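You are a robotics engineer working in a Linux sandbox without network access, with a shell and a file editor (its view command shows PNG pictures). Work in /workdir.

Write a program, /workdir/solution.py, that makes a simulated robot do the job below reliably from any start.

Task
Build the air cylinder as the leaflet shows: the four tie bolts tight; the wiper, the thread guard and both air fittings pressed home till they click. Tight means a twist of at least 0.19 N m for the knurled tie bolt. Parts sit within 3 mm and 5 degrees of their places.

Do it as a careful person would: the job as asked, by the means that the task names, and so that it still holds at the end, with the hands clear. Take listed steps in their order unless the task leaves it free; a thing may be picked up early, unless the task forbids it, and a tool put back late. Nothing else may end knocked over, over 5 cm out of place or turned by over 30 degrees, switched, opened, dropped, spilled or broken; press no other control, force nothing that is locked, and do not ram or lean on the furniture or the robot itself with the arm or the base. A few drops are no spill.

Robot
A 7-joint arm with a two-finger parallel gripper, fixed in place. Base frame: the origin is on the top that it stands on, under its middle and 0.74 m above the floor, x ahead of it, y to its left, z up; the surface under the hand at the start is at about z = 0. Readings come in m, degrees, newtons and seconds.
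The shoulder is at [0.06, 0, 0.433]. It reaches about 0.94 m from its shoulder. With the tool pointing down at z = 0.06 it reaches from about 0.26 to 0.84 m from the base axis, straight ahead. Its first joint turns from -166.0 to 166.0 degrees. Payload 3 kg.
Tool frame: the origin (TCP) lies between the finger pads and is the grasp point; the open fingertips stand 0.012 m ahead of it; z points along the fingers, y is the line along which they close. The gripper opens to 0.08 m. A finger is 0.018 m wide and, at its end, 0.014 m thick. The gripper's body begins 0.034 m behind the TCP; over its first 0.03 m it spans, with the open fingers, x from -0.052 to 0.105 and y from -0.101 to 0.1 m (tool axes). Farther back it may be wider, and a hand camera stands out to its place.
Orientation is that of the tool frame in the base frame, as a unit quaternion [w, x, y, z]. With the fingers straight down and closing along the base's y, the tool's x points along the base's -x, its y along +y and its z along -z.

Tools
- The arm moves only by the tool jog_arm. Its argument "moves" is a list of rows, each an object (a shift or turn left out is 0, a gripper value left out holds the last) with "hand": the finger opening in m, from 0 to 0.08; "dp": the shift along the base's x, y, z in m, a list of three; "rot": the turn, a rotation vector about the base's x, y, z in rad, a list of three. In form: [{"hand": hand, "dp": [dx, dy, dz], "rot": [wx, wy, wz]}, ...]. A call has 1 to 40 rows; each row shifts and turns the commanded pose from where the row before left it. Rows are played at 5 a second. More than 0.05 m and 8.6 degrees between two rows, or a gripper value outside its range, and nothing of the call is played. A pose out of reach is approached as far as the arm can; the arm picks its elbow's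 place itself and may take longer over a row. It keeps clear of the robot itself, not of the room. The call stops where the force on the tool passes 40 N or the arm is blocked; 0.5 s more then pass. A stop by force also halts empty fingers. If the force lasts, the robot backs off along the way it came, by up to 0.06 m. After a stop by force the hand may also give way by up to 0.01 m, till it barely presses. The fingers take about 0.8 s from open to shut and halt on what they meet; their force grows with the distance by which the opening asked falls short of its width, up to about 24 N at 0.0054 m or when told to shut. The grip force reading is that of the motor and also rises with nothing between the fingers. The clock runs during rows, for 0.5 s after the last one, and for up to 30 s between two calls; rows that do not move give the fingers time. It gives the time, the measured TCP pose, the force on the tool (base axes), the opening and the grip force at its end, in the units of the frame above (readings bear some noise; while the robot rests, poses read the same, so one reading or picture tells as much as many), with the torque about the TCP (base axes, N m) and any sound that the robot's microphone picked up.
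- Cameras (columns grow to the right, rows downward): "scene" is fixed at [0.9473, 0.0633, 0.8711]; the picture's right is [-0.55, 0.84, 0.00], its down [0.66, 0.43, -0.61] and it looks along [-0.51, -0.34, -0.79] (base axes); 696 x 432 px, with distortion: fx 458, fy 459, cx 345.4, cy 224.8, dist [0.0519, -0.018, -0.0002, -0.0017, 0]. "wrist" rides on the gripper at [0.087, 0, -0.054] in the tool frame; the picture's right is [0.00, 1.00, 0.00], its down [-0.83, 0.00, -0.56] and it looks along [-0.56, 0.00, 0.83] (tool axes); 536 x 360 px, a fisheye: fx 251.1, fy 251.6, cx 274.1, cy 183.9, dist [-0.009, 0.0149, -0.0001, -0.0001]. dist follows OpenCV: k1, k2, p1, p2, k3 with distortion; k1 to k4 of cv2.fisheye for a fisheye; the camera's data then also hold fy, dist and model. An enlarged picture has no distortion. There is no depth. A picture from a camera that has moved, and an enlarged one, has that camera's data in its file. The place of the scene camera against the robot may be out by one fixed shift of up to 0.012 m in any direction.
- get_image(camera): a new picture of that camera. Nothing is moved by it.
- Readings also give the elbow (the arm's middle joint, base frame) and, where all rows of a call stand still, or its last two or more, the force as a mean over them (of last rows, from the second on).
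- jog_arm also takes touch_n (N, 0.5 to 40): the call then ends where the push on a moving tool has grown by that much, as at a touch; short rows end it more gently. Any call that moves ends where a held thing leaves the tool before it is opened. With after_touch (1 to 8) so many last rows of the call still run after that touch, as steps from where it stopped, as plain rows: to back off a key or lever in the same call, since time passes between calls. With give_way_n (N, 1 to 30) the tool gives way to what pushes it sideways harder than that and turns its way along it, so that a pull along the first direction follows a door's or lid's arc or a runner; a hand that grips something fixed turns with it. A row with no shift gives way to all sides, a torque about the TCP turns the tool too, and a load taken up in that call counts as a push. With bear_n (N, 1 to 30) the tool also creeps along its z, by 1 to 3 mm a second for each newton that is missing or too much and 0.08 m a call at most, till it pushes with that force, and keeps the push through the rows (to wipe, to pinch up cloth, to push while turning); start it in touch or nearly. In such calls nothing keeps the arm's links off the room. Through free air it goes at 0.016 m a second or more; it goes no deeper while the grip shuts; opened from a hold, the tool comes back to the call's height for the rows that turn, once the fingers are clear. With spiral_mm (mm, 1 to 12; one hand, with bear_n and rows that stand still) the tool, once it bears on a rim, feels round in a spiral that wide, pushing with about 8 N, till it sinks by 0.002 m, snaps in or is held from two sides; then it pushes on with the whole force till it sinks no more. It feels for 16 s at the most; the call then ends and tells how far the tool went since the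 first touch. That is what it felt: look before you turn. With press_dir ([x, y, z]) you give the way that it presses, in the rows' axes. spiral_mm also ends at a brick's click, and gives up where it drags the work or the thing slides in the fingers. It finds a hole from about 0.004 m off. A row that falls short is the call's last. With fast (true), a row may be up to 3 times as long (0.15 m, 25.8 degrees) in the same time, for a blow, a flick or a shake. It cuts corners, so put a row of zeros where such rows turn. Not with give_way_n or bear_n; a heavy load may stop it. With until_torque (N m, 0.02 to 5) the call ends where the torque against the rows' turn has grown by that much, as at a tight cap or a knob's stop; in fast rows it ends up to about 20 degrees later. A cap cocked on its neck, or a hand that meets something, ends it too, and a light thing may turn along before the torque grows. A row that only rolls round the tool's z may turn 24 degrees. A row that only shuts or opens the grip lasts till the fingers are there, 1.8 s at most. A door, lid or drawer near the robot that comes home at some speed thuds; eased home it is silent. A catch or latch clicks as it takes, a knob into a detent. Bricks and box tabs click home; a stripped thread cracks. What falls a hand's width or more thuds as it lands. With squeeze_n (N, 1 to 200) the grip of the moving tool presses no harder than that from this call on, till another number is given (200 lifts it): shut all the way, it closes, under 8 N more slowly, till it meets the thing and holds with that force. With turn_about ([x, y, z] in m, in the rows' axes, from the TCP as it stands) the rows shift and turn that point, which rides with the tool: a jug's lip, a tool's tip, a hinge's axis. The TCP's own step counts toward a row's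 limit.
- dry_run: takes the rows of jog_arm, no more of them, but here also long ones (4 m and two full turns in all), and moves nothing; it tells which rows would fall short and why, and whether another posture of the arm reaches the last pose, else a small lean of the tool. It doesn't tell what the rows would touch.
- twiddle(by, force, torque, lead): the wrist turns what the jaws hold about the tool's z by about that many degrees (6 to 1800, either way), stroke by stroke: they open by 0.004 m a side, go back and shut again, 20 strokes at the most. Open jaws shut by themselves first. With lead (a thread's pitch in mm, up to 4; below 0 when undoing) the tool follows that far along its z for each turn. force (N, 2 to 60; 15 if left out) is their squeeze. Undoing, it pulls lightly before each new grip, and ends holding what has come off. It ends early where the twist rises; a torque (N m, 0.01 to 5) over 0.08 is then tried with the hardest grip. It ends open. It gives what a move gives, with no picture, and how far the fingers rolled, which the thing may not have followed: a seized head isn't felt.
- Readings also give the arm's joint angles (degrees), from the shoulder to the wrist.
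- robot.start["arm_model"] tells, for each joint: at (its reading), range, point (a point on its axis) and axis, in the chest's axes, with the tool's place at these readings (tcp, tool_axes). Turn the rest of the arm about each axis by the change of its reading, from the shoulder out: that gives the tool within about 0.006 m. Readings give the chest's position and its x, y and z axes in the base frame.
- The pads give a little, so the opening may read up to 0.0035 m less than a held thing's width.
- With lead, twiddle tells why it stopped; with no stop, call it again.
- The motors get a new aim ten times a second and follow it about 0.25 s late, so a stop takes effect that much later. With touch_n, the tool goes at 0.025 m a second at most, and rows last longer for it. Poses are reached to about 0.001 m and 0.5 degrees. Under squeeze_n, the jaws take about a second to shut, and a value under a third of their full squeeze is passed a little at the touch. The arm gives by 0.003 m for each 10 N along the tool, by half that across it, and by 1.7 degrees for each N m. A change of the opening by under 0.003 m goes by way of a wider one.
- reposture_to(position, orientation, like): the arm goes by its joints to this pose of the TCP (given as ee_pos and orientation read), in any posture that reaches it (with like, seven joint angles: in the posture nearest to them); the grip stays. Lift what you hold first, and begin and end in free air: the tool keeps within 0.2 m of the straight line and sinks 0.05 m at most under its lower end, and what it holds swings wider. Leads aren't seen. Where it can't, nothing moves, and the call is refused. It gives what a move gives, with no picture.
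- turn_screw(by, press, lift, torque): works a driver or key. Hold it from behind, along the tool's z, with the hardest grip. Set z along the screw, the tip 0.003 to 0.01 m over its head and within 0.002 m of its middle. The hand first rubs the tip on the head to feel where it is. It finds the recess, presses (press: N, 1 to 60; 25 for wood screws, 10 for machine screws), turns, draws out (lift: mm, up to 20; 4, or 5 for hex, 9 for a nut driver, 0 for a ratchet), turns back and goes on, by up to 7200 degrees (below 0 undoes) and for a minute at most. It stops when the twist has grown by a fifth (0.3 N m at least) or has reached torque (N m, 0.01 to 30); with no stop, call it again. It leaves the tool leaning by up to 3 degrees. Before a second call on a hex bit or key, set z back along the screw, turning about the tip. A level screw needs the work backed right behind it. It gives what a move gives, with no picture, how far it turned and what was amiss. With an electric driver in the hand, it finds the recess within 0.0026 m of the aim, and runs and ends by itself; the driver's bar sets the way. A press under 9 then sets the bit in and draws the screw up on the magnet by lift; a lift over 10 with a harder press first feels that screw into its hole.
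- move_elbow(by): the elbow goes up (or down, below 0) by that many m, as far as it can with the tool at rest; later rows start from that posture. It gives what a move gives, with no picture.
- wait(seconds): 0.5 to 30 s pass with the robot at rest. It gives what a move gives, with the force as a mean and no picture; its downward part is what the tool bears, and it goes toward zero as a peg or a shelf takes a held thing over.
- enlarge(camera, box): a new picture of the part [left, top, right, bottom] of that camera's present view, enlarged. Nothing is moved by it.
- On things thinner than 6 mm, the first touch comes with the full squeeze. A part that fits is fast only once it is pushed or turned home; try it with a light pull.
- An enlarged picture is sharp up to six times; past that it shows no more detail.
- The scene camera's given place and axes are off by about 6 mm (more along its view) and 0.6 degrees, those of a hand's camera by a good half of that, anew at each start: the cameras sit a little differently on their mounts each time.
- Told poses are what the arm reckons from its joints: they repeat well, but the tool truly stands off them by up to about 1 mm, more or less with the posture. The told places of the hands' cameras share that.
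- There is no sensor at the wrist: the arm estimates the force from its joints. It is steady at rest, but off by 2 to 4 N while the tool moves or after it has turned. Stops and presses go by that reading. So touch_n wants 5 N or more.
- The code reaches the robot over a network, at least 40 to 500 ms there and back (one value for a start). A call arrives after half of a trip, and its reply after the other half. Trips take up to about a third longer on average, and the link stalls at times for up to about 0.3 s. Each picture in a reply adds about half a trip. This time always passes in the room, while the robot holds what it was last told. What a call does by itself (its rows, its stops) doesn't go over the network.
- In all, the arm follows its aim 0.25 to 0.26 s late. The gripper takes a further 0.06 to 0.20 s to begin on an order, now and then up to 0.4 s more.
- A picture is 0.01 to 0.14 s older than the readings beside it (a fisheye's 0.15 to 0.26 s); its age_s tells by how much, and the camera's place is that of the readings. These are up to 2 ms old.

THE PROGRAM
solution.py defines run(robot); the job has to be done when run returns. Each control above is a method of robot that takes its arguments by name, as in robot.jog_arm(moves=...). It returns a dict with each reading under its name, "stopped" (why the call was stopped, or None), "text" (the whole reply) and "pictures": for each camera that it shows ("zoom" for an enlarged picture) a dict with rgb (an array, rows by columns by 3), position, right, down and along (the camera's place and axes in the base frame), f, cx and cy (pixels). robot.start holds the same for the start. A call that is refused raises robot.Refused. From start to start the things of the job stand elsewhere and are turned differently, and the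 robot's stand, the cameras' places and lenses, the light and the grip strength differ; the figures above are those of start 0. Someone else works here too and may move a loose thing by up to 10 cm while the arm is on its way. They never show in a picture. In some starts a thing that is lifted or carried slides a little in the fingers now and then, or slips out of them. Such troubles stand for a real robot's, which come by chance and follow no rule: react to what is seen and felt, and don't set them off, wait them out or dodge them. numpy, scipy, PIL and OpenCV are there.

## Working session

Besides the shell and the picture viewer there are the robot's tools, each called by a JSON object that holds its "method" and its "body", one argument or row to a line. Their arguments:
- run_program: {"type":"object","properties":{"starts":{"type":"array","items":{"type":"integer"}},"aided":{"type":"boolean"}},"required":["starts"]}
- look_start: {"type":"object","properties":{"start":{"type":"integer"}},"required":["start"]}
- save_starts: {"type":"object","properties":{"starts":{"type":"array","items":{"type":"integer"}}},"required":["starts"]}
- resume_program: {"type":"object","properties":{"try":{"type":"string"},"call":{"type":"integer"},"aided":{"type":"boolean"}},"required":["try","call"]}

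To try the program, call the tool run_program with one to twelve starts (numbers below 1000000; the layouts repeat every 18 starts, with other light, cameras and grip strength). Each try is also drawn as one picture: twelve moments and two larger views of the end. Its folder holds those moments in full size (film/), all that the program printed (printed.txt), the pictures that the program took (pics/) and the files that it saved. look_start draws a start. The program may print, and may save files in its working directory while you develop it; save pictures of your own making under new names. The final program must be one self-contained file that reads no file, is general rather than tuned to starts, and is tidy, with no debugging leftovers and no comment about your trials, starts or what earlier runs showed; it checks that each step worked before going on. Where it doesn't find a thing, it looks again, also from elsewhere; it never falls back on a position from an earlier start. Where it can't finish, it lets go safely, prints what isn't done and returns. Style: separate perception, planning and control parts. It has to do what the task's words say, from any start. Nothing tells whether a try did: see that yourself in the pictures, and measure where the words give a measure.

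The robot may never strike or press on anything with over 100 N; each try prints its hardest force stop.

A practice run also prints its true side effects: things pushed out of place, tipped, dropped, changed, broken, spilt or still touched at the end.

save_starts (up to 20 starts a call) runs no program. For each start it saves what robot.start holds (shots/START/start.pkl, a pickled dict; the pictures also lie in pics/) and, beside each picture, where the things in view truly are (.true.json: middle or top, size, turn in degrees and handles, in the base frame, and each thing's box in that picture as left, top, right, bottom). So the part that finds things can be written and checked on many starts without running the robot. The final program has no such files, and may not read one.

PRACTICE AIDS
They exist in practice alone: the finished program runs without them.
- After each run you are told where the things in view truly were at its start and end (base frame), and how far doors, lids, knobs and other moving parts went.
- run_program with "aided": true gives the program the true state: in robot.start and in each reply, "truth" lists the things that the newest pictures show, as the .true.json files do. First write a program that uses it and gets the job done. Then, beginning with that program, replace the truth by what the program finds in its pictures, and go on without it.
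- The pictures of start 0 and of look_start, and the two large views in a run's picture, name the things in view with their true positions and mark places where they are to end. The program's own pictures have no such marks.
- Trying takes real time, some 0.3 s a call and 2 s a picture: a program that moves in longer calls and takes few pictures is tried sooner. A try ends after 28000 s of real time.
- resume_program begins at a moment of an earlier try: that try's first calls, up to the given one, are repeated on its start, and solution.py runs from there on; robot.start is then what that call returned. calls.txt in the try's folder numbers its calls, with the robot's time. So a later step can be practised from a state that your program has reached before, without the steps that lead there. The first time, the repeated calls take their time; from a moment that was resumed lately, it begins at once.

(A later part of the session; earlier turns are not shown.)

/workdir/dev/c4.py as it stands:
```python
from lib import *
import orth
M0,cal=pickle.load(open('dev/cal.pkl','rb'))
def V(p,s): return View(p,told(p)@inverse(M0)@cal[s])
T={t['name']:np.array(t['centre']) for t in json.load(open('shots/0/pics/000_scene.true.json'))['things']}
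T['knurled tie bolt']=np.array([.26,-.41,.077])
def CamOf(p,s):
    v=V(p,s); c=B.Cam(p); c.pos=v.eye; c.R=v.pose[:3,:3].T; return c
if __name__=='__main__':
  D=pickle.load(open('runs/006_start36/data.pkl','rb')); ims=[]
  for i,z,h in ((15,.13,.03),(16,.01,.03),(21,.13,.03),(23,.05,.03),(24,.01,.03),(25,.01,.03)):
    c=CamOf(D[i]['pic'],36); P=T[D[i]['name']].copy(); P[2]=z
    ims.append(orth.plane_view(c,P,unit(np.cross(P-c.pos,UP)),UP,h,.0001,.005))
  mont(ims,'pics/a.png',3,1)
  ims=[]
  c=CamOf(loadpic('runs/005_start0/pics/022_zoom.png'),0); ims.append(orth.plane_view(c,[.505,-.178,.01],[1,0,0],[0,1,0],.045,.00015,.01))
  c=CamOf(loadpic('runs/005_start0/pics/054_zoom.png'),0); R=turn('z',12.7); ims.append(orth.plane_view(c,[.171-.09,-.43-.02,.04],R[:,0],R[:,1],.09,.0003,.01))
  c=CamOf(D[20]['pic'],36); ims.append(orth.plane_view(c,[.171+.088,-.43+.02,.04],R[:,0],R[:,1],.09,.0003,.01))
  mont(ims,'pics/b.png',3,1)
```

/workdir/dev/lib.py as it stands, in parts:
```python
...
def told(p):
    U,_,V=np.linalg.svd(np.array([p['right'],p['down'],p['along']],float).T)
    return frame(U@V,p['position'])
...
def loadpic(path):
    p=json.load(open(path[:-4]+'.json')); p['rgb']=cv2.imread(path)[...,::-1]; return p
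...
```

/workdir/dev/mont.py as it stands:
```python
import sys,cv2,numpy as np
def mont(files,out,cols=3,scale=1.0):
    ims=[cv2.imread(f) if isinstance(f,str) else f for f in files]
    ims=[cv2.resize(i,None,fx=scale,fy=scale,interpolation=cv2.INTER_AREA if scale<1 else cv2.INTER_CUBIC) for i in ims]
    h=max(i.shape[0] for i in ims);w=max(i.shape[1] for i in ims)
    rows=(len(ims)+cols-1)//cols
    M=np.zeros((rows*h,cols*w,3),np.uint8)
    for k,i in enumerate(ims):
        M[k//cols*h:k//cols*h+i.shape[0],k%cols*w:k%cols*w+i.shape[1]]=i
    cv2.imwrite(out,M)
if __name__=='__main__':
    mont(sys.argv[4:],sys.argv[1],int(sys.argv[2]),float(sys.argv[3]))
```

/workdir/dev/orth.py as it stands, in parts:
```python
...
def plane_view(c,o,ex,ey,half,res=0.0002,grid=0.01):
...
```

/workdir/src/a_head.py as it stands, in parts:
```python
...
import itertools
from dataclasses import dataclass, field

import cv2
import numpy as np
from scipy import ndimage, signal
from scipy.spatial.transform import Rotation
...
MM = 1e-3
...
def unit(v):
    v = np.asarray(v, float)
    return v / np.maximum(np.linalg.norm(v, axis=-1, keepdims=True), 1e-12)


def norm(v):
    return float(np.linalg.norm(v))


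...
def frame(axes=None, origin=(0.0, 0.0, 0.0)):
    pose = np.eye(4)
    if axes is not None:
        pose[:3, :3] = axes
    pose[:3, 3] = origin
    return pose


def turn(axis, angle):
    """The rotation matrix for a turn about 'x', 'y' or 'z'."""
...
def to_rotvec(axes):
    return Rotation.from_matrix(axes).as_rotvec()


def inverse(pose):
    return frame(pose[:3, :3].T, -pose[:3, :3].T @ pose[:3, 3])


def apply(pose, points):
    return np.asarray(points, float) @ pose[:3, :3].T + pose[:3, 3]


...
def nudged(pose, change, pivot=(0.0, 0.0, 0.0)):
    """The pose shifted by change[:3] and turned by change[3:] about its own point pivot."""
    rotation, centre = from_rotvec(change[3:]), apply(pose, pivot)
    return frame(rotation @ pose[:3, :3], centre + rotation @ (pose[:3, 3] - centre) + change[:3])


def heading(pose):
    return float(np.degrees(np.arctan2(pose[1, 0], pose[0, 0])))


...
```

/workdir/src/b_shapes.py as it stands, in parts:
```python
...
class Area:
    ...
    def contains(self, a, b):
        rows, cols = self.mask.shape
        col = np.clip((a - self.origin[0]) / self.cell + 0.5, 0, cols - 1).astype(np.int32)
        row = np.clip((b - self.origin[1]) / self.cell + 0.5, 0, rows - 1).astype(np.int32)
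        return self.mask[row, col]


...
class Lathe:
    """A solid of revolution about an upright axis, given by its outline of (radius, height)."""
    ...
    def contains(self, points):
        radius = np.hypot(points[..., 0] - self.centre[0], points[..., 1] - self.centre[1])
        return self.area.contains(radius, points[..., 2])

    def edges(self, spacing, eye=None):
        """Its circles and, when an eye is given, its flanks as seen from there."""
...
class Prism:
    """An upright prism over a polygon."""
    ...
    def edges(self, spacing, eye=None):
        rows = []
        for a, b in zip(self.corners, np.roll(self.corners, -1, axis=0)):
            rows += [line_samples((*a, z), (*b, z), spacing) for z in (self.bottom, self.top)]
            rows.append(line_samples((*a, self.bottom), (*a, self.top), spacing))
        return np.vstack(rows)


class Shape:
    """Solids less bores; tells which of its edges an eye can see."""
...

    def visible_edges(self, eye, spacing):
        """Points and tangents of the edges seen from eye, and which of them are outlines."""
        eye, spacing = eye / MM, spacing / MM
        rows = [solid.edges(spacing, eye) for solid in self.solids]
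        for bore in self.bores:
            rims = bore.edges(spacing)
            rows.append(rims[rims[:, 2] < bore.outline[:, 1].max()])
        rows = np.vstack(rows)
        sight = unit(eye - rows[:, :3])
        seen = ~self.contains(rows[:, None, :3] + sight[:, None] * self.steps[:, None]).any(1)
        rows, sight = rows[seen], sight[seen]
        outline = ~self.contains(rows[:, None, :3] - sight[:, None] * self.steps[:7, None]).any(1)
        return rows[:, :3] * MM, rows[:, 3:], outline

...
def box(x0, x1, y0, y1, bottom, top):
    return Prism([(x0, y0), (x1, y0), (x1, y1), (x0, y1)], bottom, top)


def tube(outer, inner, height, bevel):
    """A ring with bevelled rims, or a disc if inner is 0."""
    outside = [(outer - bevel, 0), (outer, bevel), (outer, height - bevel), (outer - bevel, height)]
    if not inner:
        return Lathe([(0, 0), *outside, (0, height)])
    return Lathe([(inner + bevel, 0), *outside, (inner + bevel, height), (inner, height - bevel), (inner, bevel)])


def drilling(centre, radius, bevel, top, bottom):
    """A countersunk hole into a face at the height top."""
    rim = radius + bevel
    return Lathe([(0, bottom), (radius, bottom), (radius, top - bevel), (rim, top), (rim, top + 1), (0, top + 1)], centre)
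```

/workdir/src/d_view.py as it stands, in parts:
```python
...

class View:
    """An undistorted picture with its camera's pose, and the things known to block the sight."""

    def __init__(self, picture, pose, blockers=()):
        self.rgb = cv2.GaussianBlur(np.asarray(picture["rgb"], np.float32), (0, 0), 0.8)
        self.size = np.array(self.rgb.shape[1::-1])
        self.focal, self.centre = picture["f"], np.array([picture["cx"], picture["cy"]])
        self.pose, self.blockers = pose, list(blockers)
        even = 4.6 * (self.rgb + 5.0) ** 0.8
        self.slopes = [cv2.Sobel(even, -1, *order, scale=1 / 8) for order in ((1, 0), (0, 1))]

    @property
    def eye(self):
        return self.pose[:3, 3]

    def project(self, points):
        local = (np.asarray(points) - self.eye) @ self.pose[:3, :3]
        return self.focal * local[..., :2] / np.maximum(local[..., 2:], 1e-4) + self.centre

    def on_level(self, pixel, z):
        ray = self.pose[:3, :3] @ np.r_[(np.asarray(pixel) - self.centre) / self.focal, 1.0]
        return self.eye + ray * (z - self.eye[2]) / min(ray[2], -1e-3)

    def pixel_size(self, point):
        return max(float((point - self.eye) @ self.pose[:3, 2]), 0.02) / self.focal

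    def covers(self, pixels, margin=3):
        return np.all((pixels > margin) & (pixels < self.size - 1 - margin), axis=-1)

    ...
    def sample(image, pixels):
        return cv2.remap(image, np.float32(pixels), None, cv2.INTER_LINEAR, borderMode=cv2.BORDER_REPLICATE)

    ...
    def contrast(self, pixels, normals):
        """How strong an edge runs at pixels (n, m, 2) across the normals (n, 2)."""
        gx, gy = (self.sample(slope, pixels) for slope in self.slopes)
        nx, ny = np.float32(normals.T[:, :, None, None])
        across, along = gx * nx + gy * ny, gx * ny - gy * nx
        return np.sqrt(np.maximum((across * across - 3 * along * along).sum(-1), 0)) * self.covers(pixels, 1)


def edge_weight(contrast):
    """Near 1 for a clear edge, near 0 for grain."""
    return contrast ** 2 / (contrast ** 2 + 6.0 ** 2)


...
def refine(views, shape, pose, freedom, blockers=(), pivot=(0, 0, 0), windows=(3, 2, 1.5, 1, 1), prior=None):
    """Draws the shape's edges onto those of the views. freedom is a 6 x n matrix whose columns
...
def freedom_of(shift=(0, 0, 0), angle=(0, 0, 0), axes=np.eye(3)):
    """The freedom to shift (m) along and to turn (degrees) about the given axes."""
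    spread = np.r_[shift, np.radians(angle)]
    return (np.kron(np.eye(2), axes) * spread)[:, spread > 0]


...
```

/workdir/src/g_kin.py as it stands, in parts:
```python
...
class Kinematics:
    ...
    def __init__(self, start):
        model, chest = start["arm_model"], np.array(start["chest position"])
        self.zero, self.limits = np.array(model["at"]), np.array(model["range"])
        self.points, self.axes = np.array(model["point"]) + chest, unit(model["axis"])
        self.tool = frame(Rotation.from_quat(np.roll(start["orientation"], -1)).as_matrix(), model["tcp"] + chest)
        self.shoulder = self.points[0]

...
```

View /workdir/pics/a.png

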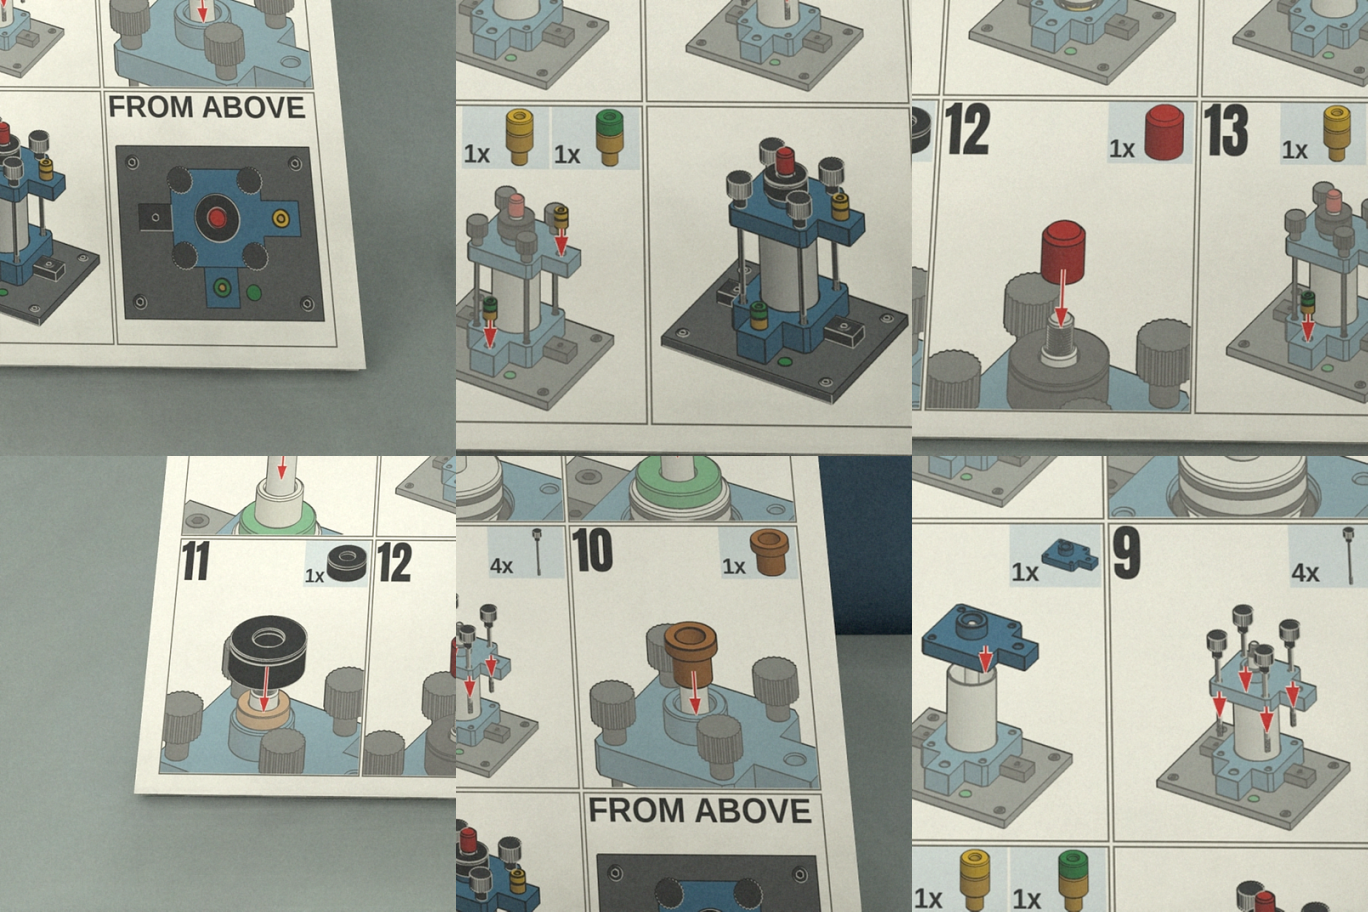

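```bash
cd /workdir && python3 dev/mont.py pics/a.png 3 0.72 $(for i in 1 2 3 4 5 6 7 8 9 10 11 12; do echo shots/$i/pics/000_scene.png; done); python3 - <<'E'
import pickle,json
for s in range(18):
    d=pickle.load(open(f'/workdir/shots/{s}/start.pkl','rb'))
    names=set()
    for c in ('scene','wrist'):
        for t in json.load(open(f'/workdir/shots/{s}/pics/000_{c}.true.json'))['things']:
            if any(k in t['name'] for k in ('leaf','base','block','rest','fixt')): names.add((t['name'],tuple(t['centre']),t['yaw'],tuple(t['size'])))
    print(s,d['ee_pos'],d['orientation'],d['pictures']['scene']['position'],names)
E
```

```text
0 [0.3822, -0.3333, 0.3419] [0.001, 0.001, 1.0, -0.001] [0.9473 0.0633 0.8711] set()
1 [0.2031, 0.4235, 0.2821] [0.0, 0.0, 1.0, -0.001] [0.0997 0.4709 1.1062] set()
2 [0.2882, 0.3218, 0.3135] [0.0, 0.0, 1.0, 0.0] [-0.0899  1.0499  0.6737] set()
3 [0.4877, 0.2751, 0.325] [0.0, 0.0, 1.0, 0.0] [-0.1885  0.9141  0.6356] set()
4 [0.2765, 0.4148, 0.3568] [0.0, 0.0, 1.0, 0.0] [-0.0622  1.1492  0.6601] set()
5 [0.4884, -0.1462, 0.359] [0.0, 0.0, 1.0, 0.0] [0.5074 0.7478 0.7247] set()
6 [0.5092, 0.2326, 0.2981] [0.0, 0.0, 1.0, 0.0] [ 0.005  -0.2798  0.9427] set()
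7 [0.2237, 0.3372, 0.3896] [0.0, 0.0, 1.0, 0.0] [0.1506 0.0466 1.0484] set()
8 [0.407, 0.188, 0.38] [0.001, 0.0, 1.0, 0.0] [0.0095 0.446  1.0773] set()
9 [0.2924, -0.3485, 0.3643] [0.0, 0.0, 1.0, 0.001] [1.0915 0.3209 0.7369] set()
10 [0.4784, -0.0842, 0.2856] [0.001, -0.003, 1.0, -0.001] [0.5706 0.7519 0.8006] set()
11 [0.4152, 0.2502, 0.3891] [0.0, -0.001, 1.0, -0.001] [-0.0731  0.3021  1.0911] set()
12 [0.4998, 0.0763, 0.2984] [0.0, 0.0, 1.0, 0.0] [0.69   0.8638 0.6554] set()
13 [0.1363, 0.4646, 0.3409] [0.0, 0.0, 1.0, 0.0] [-0.2212  1.0197  0.6743] set()
14 [0.4837, 0.0385, 0.3754] [0.0, 0.0, 1.0, 0.0] [0.0459 0.4913 1.0633] set()
15 [0.5239, 0.1293, 0.3571] [0.0, 0.0, 1.0, 0.0] [-0.233   0.8205  0.8341] set()
16 [0.4124, 0.1166, 0.3092] [0.0, 0.0, 1.0, 0.0] [-0.0706  0.4027  1.0859] set()
17 [0.3714, -0.3125, 0.2898] [0.0, 0.0, 1.0, 0.0] [0.2529 0.2443 1.1614] set()
```

View /workdir/pics/a.png

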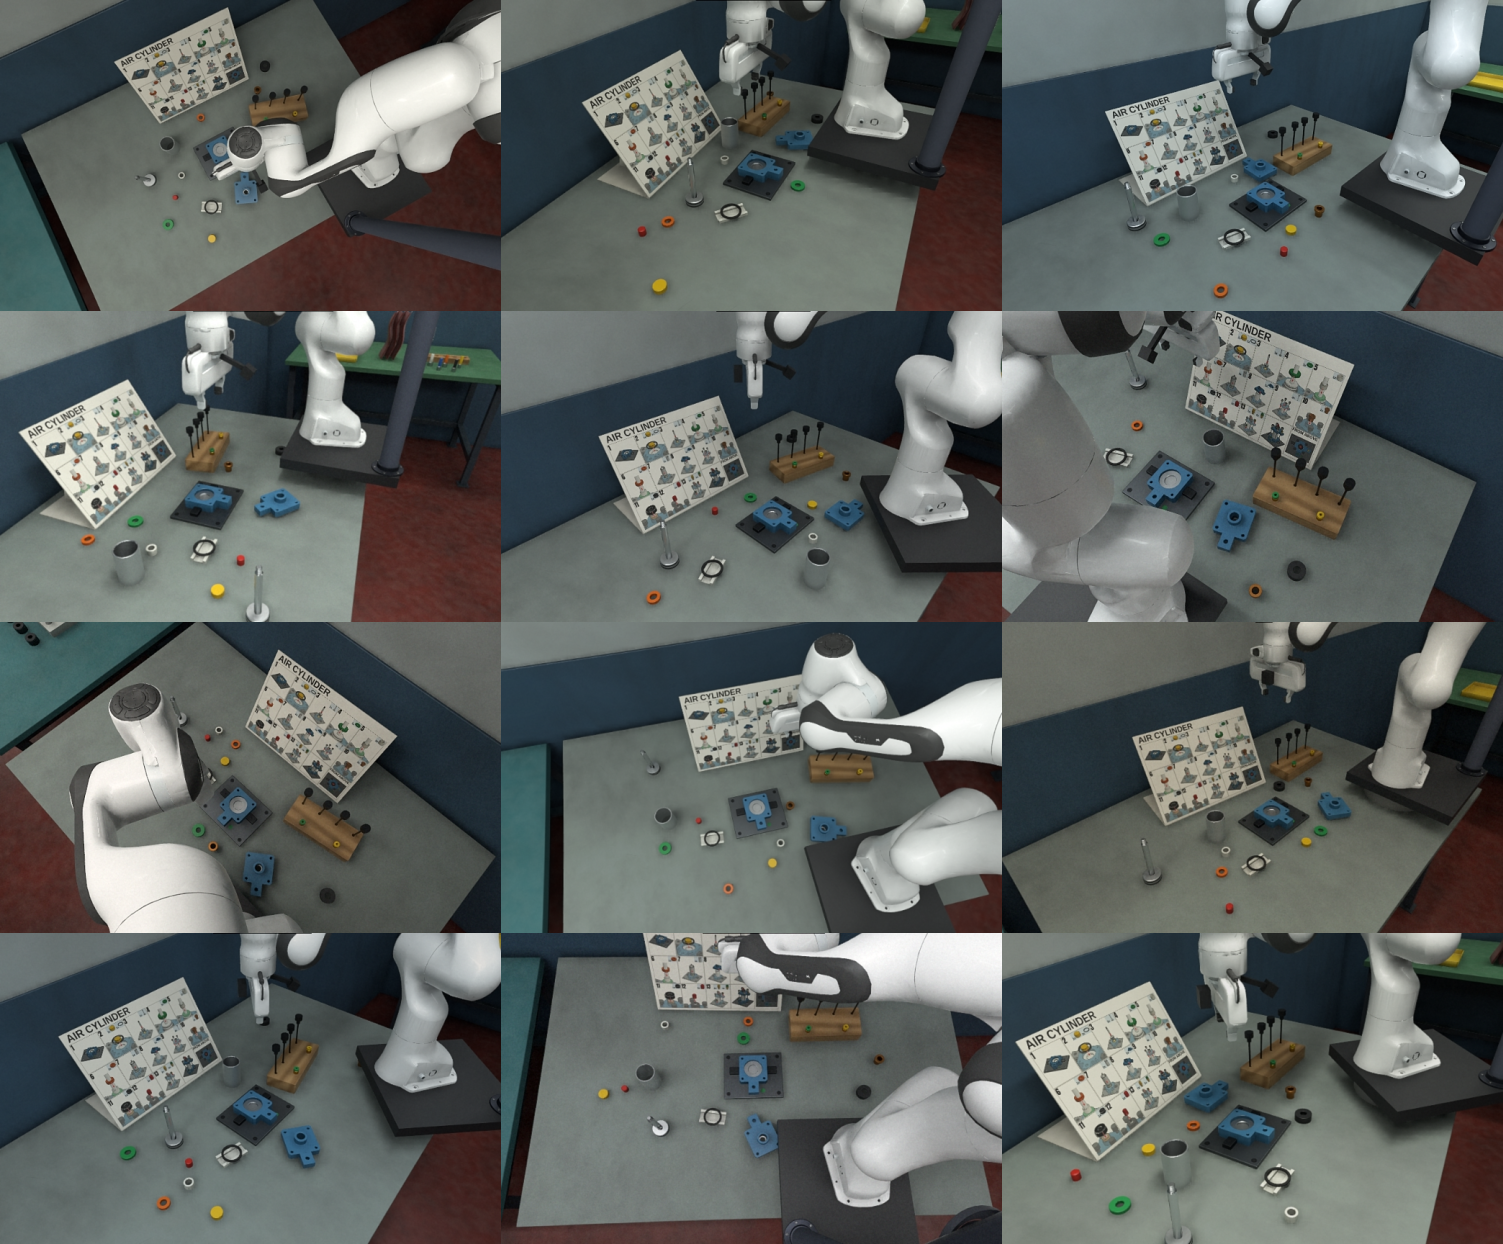

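```bash
cd /workdir && cat > /tmp/x.py <<'E'
import sys; sys.path.insert(0,'dev')
from c4 import *
D=pickle.load(open('runs/007_start0/data.pkl','rb'))
print(D[0]['state']['text'] if 'text' in D[0]['state'] else D[0]['state'])
print({k:v for k,v in D[0]['pic'].items() if k!='rgb'})
s=pickle.load(open('shots/0/start.pkl','rb'))
print({k:v for k,v in s['pictures']['wrist'].items() if k!='rgb'})
print(s['arm_model'])
ims=[]
for f in ('runs/005_start0/pics/006_zoom.png','runs/005_start0/pics/010_zoom.png','runs/005_start0/pics/014_zoom.png','runs/005_start0/pics/000_wrist.png'):
    c=CamOf(loadpic(f),0); R=turn('z',89.7)
    ims.append(orth.plane_view(c,[.4305,-.331,.01],R[:,0],R[:,1],.13,.0005,.02))
mont(ims,'pics/a.png',2,1)
E
python3 /tmp/x.py; cat dev/orth.py; cat runs/007_start0/calls.txt | head -12
```

```text
clock: 4.7
ee_pos: [0.4307, -0.3315, 0.1148]
orientation: [-0.001, 0.906, 0.423, 0.0]
contact_force: [-0.6, -2.8, 0.2]
mean force: [-0.54, -2.78, 0.18]
moment: [0.31, 0.19, -0.02]
opening: 0.0799
grip_force: 0.1
joint angles: [-39.8, 29.1, -1.6, 135.1, 2.7, 15.9, 86.3]
elbow: [0.232, -0.146, 0.669]
joints allow a turn about the tool's z of: [70.0, -340.0]
chest position: [0.0001, -0.0001, 0.4329]
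chest axes: [[1.0, 0.0, 0.0], [0.0, 1.0, 0.0], [0.0, 0.0, 1.0]]
{'position': array([ 0.4861, -0.2658,  0.1677]), 'right': array([ 0.7655, -0.6435, -0.0009]), 'down': array([-0.5314, -0.6331,  0.5629]), 'along': array([-0.3628, -0.4305, -0.8265]), 'f': 436.9, 'cx': 307.4, 'cy': 322.1, 'age_s': 0.189}
{'position': array([ 0.2954, -0.3339,  0.3948]), 'right': array([ 0.0017,  1.    , -0.0026]), 'down': array([0.8259, 0.    , 0.5638]), 'along': array([ 0.5638, -0.0031, -0.8259]), 'f': 251.1, 'cx': 274.1, 'cy': 183.9, 'fy': 251.6, 'dist': array([-0.009 ,  0.0149, -0.0001, -0.0001]), 'model': 'fisheye', 'age_s': 0.181}
{'at': [-45.79, -7.21, -0.17, 141.33, -0.06, 45.77, -45.86], 'range': [[-164.0, 164.0], [-99.0, 99.0], [-164.0, 164.0], [6.0, 174.0], [-164.0, 164.0], [-33.0, 179.0], [-209.0, 119.0]], 'point': [[0.06, 0.0, 0.0], [0.06, 0.0, 0.0], [0.0324, 0.0284, 0.3135], [0.0893, -0.0304, 0.3239], [0.3209, -0.2698, 0.1158], [0.3209, -0.2698, 0.1158], [0.3822, -0.3332, 0.009]], 'axis': [[0.0, 0.0, 1.0], [0.7168, 0.6973, 0.0], [-0.0875, 0.0899, 0.9921], [0.7188, 0.6952, 0.0004], [0.4993, -0.5159, -0.6962], [0.7183, 0.6957, -0.0004], [0.001, -0.0016, -1.0]], 'slides': [False, False, False, False, False, False, False], 'tcp': [0.3823, -0.3333, -0.091], 'tool_axes': [[-1.0, 0.001, -0.001], [0.001, 1.0, -0.0016], [0.001, -0.0016, -1.0]]}
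import sys; sys.path.insert(0,'dev')
from mont import *
from base import *
def plane_view(c,o,ex,ey,half,res=0.0002,grid=0.01):
    n=int(half/res); g=np.arange(-n,n+1)*res
    P=np.array(o)+g[None,:,None]*np.array(ex)-g[:,None,None]*np.array(ey)
    uv=c.project(P).astype(np.float32)
    im=cv2.remap(np.ascontiguousarray(c.rgb[...,::-1]),uv[...,0],uv[...,1],cv2.INTER_CUBIC)
    im=(255*(im/255.)**.75).astype(np.uint8)
    ov=im.copy()
    k=int(half/grid)
    for i in range(-k,k+1):
        q=int(round(n+i*grid/res))
        cv2.line(ov,(q,0),(q,2*n),(0,0,255),1); cv2.line(ov,(0,q),(2*n,q),(0,0,255),1)
    im=cv2.addWeighted(im,.7,ov,.3,0)
    for i in range(-k,k+1):
        q=int(round(n+i*grid/res))
        cv2.putText(im,f'{i*grid*1000:.0f}',(q,12),0,.4,(0,255,255));cv2.putText(im,f'{-i*grid*1000:.0f}',(0,q),0,.4,(0,255,255))
    return im
1 3.9 s reposture_to
2 4.7 s jog_arm
3 4.7 s enlarge
4 7.7 s reposture_to
5 8.4 s jog_arm
6 8.5 s enlarge
7 11.4 s reposture_to
8 12.2 s jog_arm
9 12.3 s enlarge
10 15.2 s reposture_to
11 16.0 s jog_arm
12 16.1 s enlarge
```

View /workdir/pics/a.png

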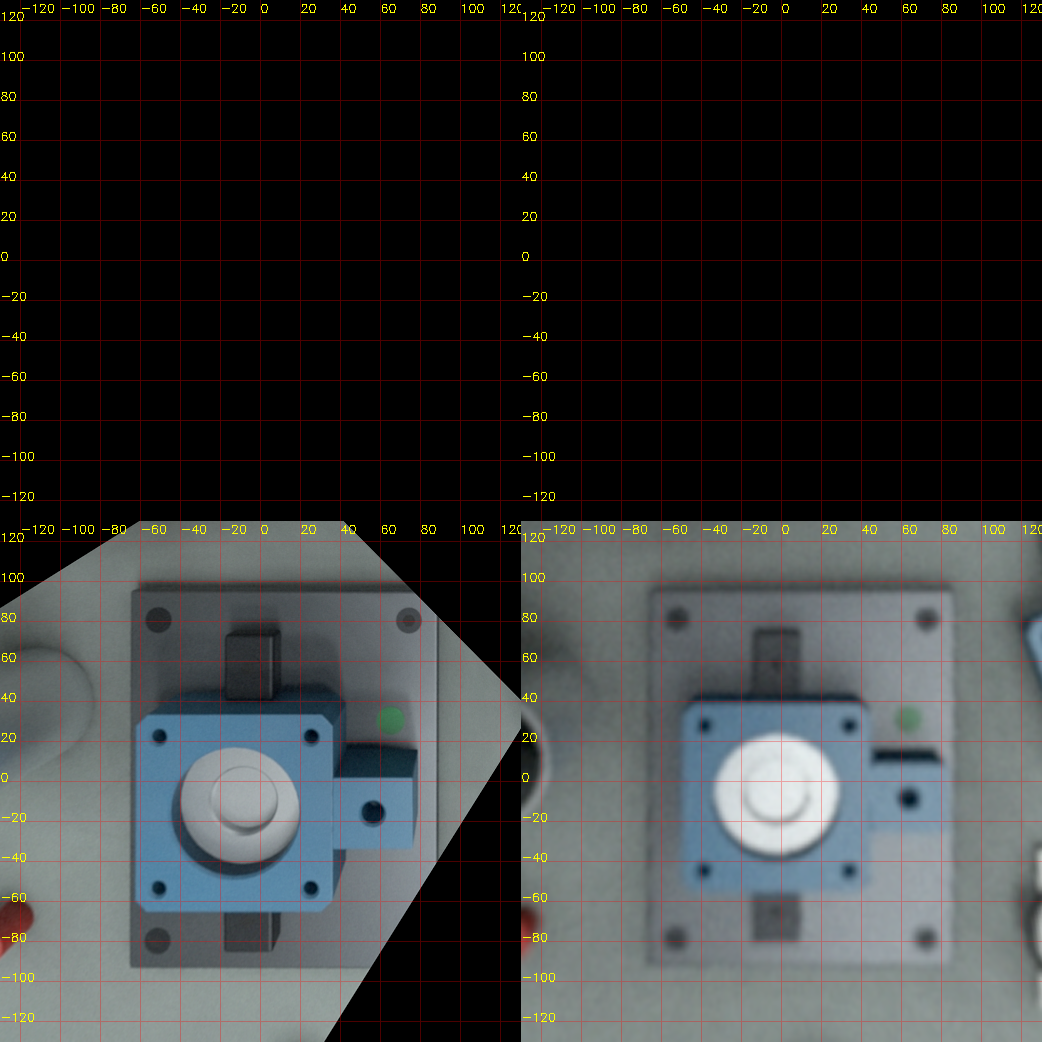

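```bash
cd /workdir && python3 - <<'E'
import re
s=open('src/b_shapes.py').read()
s=s.replace('''    def visible_edges(self, eye, spacing):''','''    @cached_property
    def cloud(self):
        """Points (m) that stand for the shape in tests for clearance."""
        spacing = max(5.0, self.reach / MM / 14)
        steps = [np.linspace(a + 0.3, b - 0.3, int((b - a) / spacing) // 2 * 2 + 3) for a, b in zip(self.low, self.high)]
        grid = np.stack(np.meshgrid(*steps), -1)
        inside = self.contains(grid)
        skin = grid[inside & ~ndimage.binary_erosion(inside)]
        return np.vstack([skin, *(solid.edges(spacing)[:, :3] for solid in self.solids)]) * MM

    def rims(self, height):
        """Rows of point (mm) and tangent along the level edges near that height (m)."""
        rows = np.vstack([part.edges(self.radius / MM / 10) for part in (*self.solids, *self.bores)])
        rows = rows[(np.abs(rows[:, 2] - height / MM + 0.8) < 0.9) & (rows[:, 5] == 0)]
        return rows[np.linspace(0, len(rows) - 1, 71).astype(int)]

    def visible_edges(self, eye, spacing):''')
open('src/b_shapes.py','w').write(s)
s=open('src/a_head.py').read()
s=s.replace("from dataclasses import dataclass, field\n","from dataclasses import dataclass\nfrom functools import cached_property\n")
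open('src/a_head.py','w').write(s)
E
cat > src/c_parts.py <<'E'
BOLT_HOLES = ((34, 34), (-34, -34), (34, -34), (-34, 34))
PORT = (62, 0)
END_CAP = [(44, 16), (44, 39), (39, 44), (-39, 44), (-44, 39), (-44, -39), (-39, -44), (39, -44), (44, -39),
           (44, -16), (80, -16), (80, 16)]


@dataclass(eq=False)
class Kind:
    """A kind of thing. Its own frame has its origin at the foot of its upright axis."""
    name: str
    shape: Shape
    colour: str = None
    face: tuple = (0, 0)  # radius and height (mm) of a circle on the face by which it is known
    level: float = 0.0  # the height (m) of its foot where it is laid out
    symmetry: int = 0  # the turn that leaves its looks the same; 0 for any


BASE = Kind("base", Shape(
    Prism(END_CAP, 10, 36),
    bores=[*(drilling(hole, 3.25, 0.95, 36, 15) for hole in BOLT_HOLES), drilling(PORT, 5.15, 0.95, 36, 15),
           drilling((0, 0), 28.8, 1, 36, 27)]), "blue", (36, 36), symmetry=360)
STOP = Kind("yellow end stop", Shape(tube(15, 0, 14, 1.1)), "yellow", (10, 14))
SEAL = Kind("barrel seal", Shape(tube(28.2, 22, 4.4, 0.75)), "black", (25, 4.4), level=0.010)
ROD = Kind("piston rod", Shape(Lathe(
    [(0, 0), (23.2, 0), (24.7, 1.5), (24.7, 3.4), (24.7, 6.6), (24.7, 13.4), (24.7, 16.6), (24.7, 18.5), (23.2, 20),
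     (8, 20), (8, 134.1), (6.8, 135.3), (5.8, 135.3), (5.8, 148.5), (4.8, 149.5), (0, 149.5)])), "grey", (17, 20))
SENSOR_RING = Kind("sensor ring", Shape(tube(21, 8.3, 9, 1)), "green", (15, 9))
SPACER = Kind("stroke spacer", Shape(tube(13, 8.3, 18, 1)), "white", (10.7, 18))
BUMPER = Kind("bumper ring", Shape(tube(16, 8.3, 10, 1)), "orange", (12, 10))
BARREL = Kind("cylinder barrel", Shape(tube(28.5, 25.1, 90, 0.85)), "grey", (26.8, 90))
HEAD = Kind("cylinder head", Shape(
    Prism(END_CAP, 7, 25), Lathe([(0, 0), (23.8, 0), (24.8, 1), (24.8, 7.5), (18, 7.5), (18, 25), (18, 40), (17, 41), (0, 41)]),
    bores=[*(drilling(hole, 3.45, 1.2, 25, 6) for hole in BOLT_HOLES), drilling(PORT, 5.15, 0.95, 25, 10),
           drilling((0, 0), 11.15, 1, 41, -1)]), "blue", (32, 25), symmetry=360)
BOLT = Kind("tie bolt", Shape(Lathe(
    [(0, 0), (2.2, 0), (2.9, 0.7), (2.9, 115), (6.3, 115), (6.3, 129), (12.4, 129), (12.4, 145), (0, 145)])),
    "black", (8, 145), level=0.005)
BUSH = Kind("bronze rod bush", Shape(Lathe(
    [(8.25, 0), (10, 0), (11, 1), (11, 20), (15, 20), (15, 27.4), (14.4, 28), (8.85, 28), (8.25, 27.4)])),
    "bronze", (11.7, 28))
WIPER = Kind("rod wiper", Shape(Lathe(
    [(18.3, 0), (21.45, 0), (22, 0.55), (22, 17.15), (21.15, 18), (9.15, 18), (8.5, 17.35), (8.5, 15), (18.3, 15)])),
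    "black", (15, 18))
GUARD = Kind("red thread guard", Shape(Lathe(
    [(0, 16), (6, 16), (6, 0), (8.8, 0), (9.5, 0.7), (9.5, 18.4), (7.9, 20), (0, 20)])), "red", (5, 20))
FITTING = Shape(Lathe(
    [(2.9, 0), (4.2, 0), (5, 0.8), (5, 11), (8.5, 11), (8.5, 23), (8.5, 31), (7.5, 32), (3.8, 32), (2.9, 31.1)]))
YELLOW_FITTING = Kind("yellow air fitting", FITTING, "yellow", (5.7, 32), level=0.029)
GREEN_FITTING = Kind("green air fitting", FITTING, "green", (5.7, 32), level=0.029)

FIXTURE = Kind("fixture", Shape(box(-64, 89, -94, 94, 0, 10), box(-12, 12, 44, 75, 10, 24), box(-12, 12, -75, -44, 10, 24)))
BLOCK = Kind("bolt block", Shape(box(-115, 115, -50, 50, 0, 40)), "wood", (20, 40), symmetry=180)
SEAL_REST = Kind("seal rest", Shape(box(-40, 40, -20, 20, 0, 3), box(-40, 40, 12, 20, 3, 10), box(-40, 40, -20, -12, 3, 10)),
                 "white", (10, 10), symmetry=180)
LEAFLET = Kind("leaflet", Shape(box(-160, 160, -210, 210, -1, 0)))
WALL = Kind("wall", Shape(box(-1, 0, -450, 450, 0, 700)))
STAND = Kind("robot's stand", Shape(box(-205, 145, -120, 225, 68, 100), Lathe([(0, 100), (85, 100), (85, 330), (0, 330)], (55, 0))))
FINGER = Shape(box(-9.7, 9.7, 0, 15.5, -7, 12.7), box(-11.5, 11.5, 0, 22, -17, -6), box(-12, 12, 0, 27, -34, -16))


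E
cat > src/e_search.py <<'E'
class Overhead:
    """A view redrawn as if its camera looked straight down, as maps of its edges by direction."""

    DIRECTIONS = 12

    def __init__(self, view):
        centre = view.on_level(view.size / 2, 0.0)
        self.eye, self.cell = view.eye, max(view.pixel_size(centre), 0.8 * MM)
        corners = np.array([view.on_level(view.size * corner, 0.0) for corner in np.ndindex(2, 2)])
        corners = np.clip(corners, centre - 350 * self.cell, centre + 350 * self.cell)
        x, y = np.meshgrid(*(np.arange(corners[:, i].min(), corners[:, i].max(), self.cell) for i in (0, 1)))
        self.grid = np.dstack([x, y, 0 * x])
        pixels = view.project(self.grid)
        slopes, covered = slopes_of(view.sample(view.rgb, pixels)), view.covers(pixels)
        self.maps = []
        for angle in np.arange(self.DIRECTIONS) * np.pi / self.DIRECTIONS:
            weight = edge_weight(contrast_across(*slopes, float(np.cos(angle)), float(np.sin(angle))) / 2)
            self.maps.append(np.uint16(255 * cv2.GaussianBlur(weight, (0, 0), 0.7) * covered))

    def search(self, kind, level, count):
        """The poses at which the rims of that kind's face are best borne out."""
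        rims = kind.shape.rims(kind.face[1] * MM)
        nearer = 1 - (level + kind.face[1] * MM) / self.eye[2]
        border = int(kind.shape.radius / nearer / self.cell) + 2
        maps, (rows, cols) = [np.pad(edges, border) for edges in self.maps], self.grid.shape[:2]
        best, best_yaw = np.zeros((rows, cols), np.uint16), np.zeros((rows, cols))
        for yaw in np.arange(0, max(kind.symmetry, 1), min(4.0, 0.2 / kind.shape.radius)):
            offsets = np.round(rims[:, :3] @ turn("z", yaw).T * MM / nearer / self.cell).astype(int) + border
            normals = np.degrees(np.arctan2(rims[:, 4], rims[:, 3])) + yaw + 90
            score = np.zeros_like(best)
            for (x, y, _), direction in zip(offsets, np.round(normals / 180 * self.DIRECTIONS).astype(int)):
                score += maps[direction % self.DIRECTIONS][y:y + rows, x:x + cols]
            best_yaw[score > best] = yaw
            best = np.maximum(best, score)
        poses = []
        for _ in range(count):
            row, col = np.unravel_index(np.argmax(best), best.shape)
            face = self.eye + (self.grid[row, col] - self.eye) * nearer
            poses.append(frame(turn("z", best_yaw[row, col]), (*face[:2], level)))
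            cv2.circle(best, (int(col), int(row)), 10, 0, -1)
        return poses


def tool_of(reply):
    return frame(Rotation.from_quat(np.roll(reply["orientation"], -1)).as_matrix(), reply["ee_pos"])


def camera_of(picture):
    axes = np.array([picture["right"], picture["down"], picture["along"]]).T
    return frame(Rotation.from_matrix(axes).as_matrix(), picture["position"])


def fingers_of(tool, opening):
    return [(FINGER, tool @ frame(turn("z", side)) @ frame(None, (0, opening / 2, 0))) for side in (0, 180)]


class Camera:
    """The wrist camera and its place on the tool."""

    def __init__(self, robot):
        picture = robot.start["pictures"]["wrist"]
        self.robot, self.focal = robot, picture["f"]
        self.centre, self.size = np.array([picture["cx"], picture["cy"]]), np.array(picture["rgb"].shape[1::-1])
        self.told_mount = inverse(tool_of(robot.start)) @ camera_of(picture)
        self.mount = self.told_mount

    def take(self, tool, opening, point, radius):
        """An enlarged view of all that lies within radius of point."""
        x, y, z = local = apply(inverse(tool @ self.mount), point)
        middle = self.centre + self.focal * np.arctan2(np.hypot(x, y), z) * unit((x, y))
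        half = int(np.clip(self.focal * np.arctan(radius / norm(local)), 40, self.size.min() / 2 - 1))
        left, top = np.clip(np.round(middle) - half, 0, self.size - 2 * half - 1).astype(int).tolist()
        picture = self.robot.enlarge(camera="wrist", box=[left, top, left + 2 * half, top + 2 * half])["pictures"]["zoom"]
        tool = frame(camera_of(picture)[:3, :3] @ self.told_mount[:3, :3].T, tool[:3, 3])
        return View(picture, tool, self.mount, fingers_of(tool, opening))

    def calibrate(self, sightings):
        """Corrects the mount from (view, pose of the base) pairs. Returns the base's true pose
        and how far the sightings then disagree."""
        top = (0, 0, BASE.shape.height)

        def base_of(x):
            return frame(turn("z", x[8]), (x[6], x[7], 0.0))

        def misses(x):
            rows = []
            for view, pose in sightings:
                seen, base = view.tool @ nudged(self.told_mount, x[:6]) @ inverse(view.pose) @ pose, base_of(x)
                rows += [(apply(seen, top) - apply(base, top)) / MM,
                         np.degrees(to_rotvec(seen[:3, :3] @ base[:3, :3].T)) * (1.5, 1.5, 3)]
            return np.concatenate([*rows, x[:3] / MM / 30, np.degrees(x[3:6]) / 5])

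        first = sightings[0][1]
        result = optimize.least_squares(misses, [*np.zeros(6), *first[:2, 3], heading(first)], loss="soft_l1", f_scale=0.5)
        self.mount = nudged(self.told_mount, result.x[:6])
        return base_of(result.x), float(np.std(result.fun)) * MM


E
python3 - <<'E'
s=open('/workdir/src/d_view.py').read()
s=s.replace('''class View:
    """An undistorted picture with its camera's pose, and the things known to block the sight."""

    def __init__(self, picture, pose, blockers=()):''','''def slopes_of(rgb):
    even = 4.6 * (rgb + 5.0) ** 0.8
    return [cv2.Sobel(even, -1, *order, scale=1 / 8) for order in ((1, 0), (0, 1))]


def contrast_across(gx, gy, nx, ny):
    across, along = gx * nx + gy * ny, gx * ny - gy * nx
    return np.sqrt(np.maximum((across * across - 3 * along * along).sum(-1), 0))


def edge_weight(contrast):
    """Near 1 for a clear edge, near 0 for grain."""
    return contrast ** 2 / (contrast ** 2 + 6.0 ** 2)


class View:
    """An undistorted picture, the poses of tool and camera, and what is known to block the sight."""

    def __init__(self, picture, tool, mount, blockers=()):''')
s=s.replace('''        self.pose, self.blockers = pose, list(blockers)
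        even = 4.6 * (self.rgb + 5.0) ** 0.8
        self.slopes = [cv2.Sobel(even, -1, *order, scale=1 / 8) for order in ((1, 0), (0, 1))]
''','''        self.tool, self.pose, self.blockers = tool, tool @ mount, list(blockers)
        self.slopes = slopes_of(self.rgb)
''')
s=s.replace('''        gx, gy = (self.sample(slope, pixels) for slope in self.slopes)
        nx, ny = np.float32(normals.T[:, :, None, None])
        across, along = gx * nx + gy * ny, gx * ny - gy * nx
        return np.sqrt(np.maximum((across * across - 3 * along * along).sum(-1), 0)) * self.covers(pixels, 1)


def edge_weight(contrast):
    """Near 1 for a clear edge, near 0 for grain."""
    return contrast ** 2 / (contrast ** 2 + 6.0 ** 2)
''','''        slopes = (self.sample(slope, pixels) for slope in self.slopes)
        return contrast_across(*slopes, *np.float32(normals.T[:, :, None, None])) * self.covers(pixels, 1)
''')
open('/workdir/src/d_view.py','w').write(s)
s=open('/workdir/src/a_head.py').read()
s=s.replace("from scipy import ndimage, signal","from scipy import ndimage, optimize")
open('/workdir/src/a_head.py','w').write(s)
s=open('/workdir/src/g_kin.py').read()
s=s.replace('''frame(Rotation.from_quat(np.roll(start["orientation"], -1)).as_matrix(), model["tcp"] + chest)''','''frame(tool_of(start)[:3, :3], model["tcp"] + chest)''')
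open('/workdir/src/g_kin.py','w').write(s)
E
cat > /tmp/x.py <<'E'
import sys; sys.path.insert(0,'dev')
from lib import *
for k in (BASE,STOP,SEAL,ROD,BARREL,HEAD,BOLT,BUSH,FIXTURE,BLOCK,LEAFLET,WALL,STAND): print(k.name,len(k.shape.cloud),end='; ')
print()
for f in sorted(glob.glob('runs/003_start0/pics/*zoom.png'))+['runs/005_start0/pics/014_zoom.png']:
    p=loadpic(f)
    v=View(p,told(p),np.eye(4)); t=time.time(); o=Overhead(v); t1=time.time(); P=o.search(BASE,0,2); t2=time.time()
    g=refine([v],BASE.shape,P[0],freedom_of([.01]*3,[1,1,2]),pivot=(0,0,.036),windows=(5,4,3,2,1.5,1,1))
    print(f,p['f'],P[0][:3,3],heading(P[0]),g.support,t1-t,t2-t1)
E
python3 /tmp/x.py
```

```text
base 1526; yellow end stop 168; barrel seal 372; piston rod 672; cylinder barrel 744; cylinder head 1331; tie bolt 208; bronze rod bush 184; fixture 1096; bolt block 1242; leaflet 1014; wall 1190; robot's stand 1059; 
runs/003_start0/pics/001_zoom.png 934.7 [ 0.4256 -0.3212  0.    ] 90.70371250141012 0.879333927690562 0.24298596382141113 0.7196800708770752
runs/003_start0/pics/002_zoom.png 2005.5 [ 0.3756 -0.9338  0.    ] -21.69966688663253 0.1968916276682599 0.17317676544189453 0.5869739055633545
runs/003_start0/pics/003_zoom.png 2012.1 [ 0.311  -0.9253  0.    ] 132.37839121827423 0.16709039036315895 0.18355870246887207 0.6291344165802002
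runs/003_start0/pics/004_zoom.png 1998.8 [ 0.435 -0.691  0.   ] 139.73274628595613 0.22197322482834939 0.12533330917358398 0.5016663074493408
runs/003_start0/pics/005_zoom.png 2002.1 [ 0.3216 -0.5523  0.    ] 161.79581148900184 0.17768541315422884 0.17249059677124023 0.622713565826416
runs/003_start0/pics/006_zoom.png 1813.1 [ 0.4259 -0.3213  0.    ] 90.70371250141012 0.7922082473767769 0.13637280464172363 0.5903348922729492
runs/003_start0/pics/007_zoom.png 2003.8 [ 0.0359 -0.4302  0.    ] -171.2382199294979 0.16151454666433662 0.17682194709777832 0.7095396518707275
runs/005_start0/pics/014_zoom.png 654.3 [ 0.4288 -0.3334  0.    ] 90.70371250141012 0.7101649927310647 0.09217405319213867 0.3718693256378174
```

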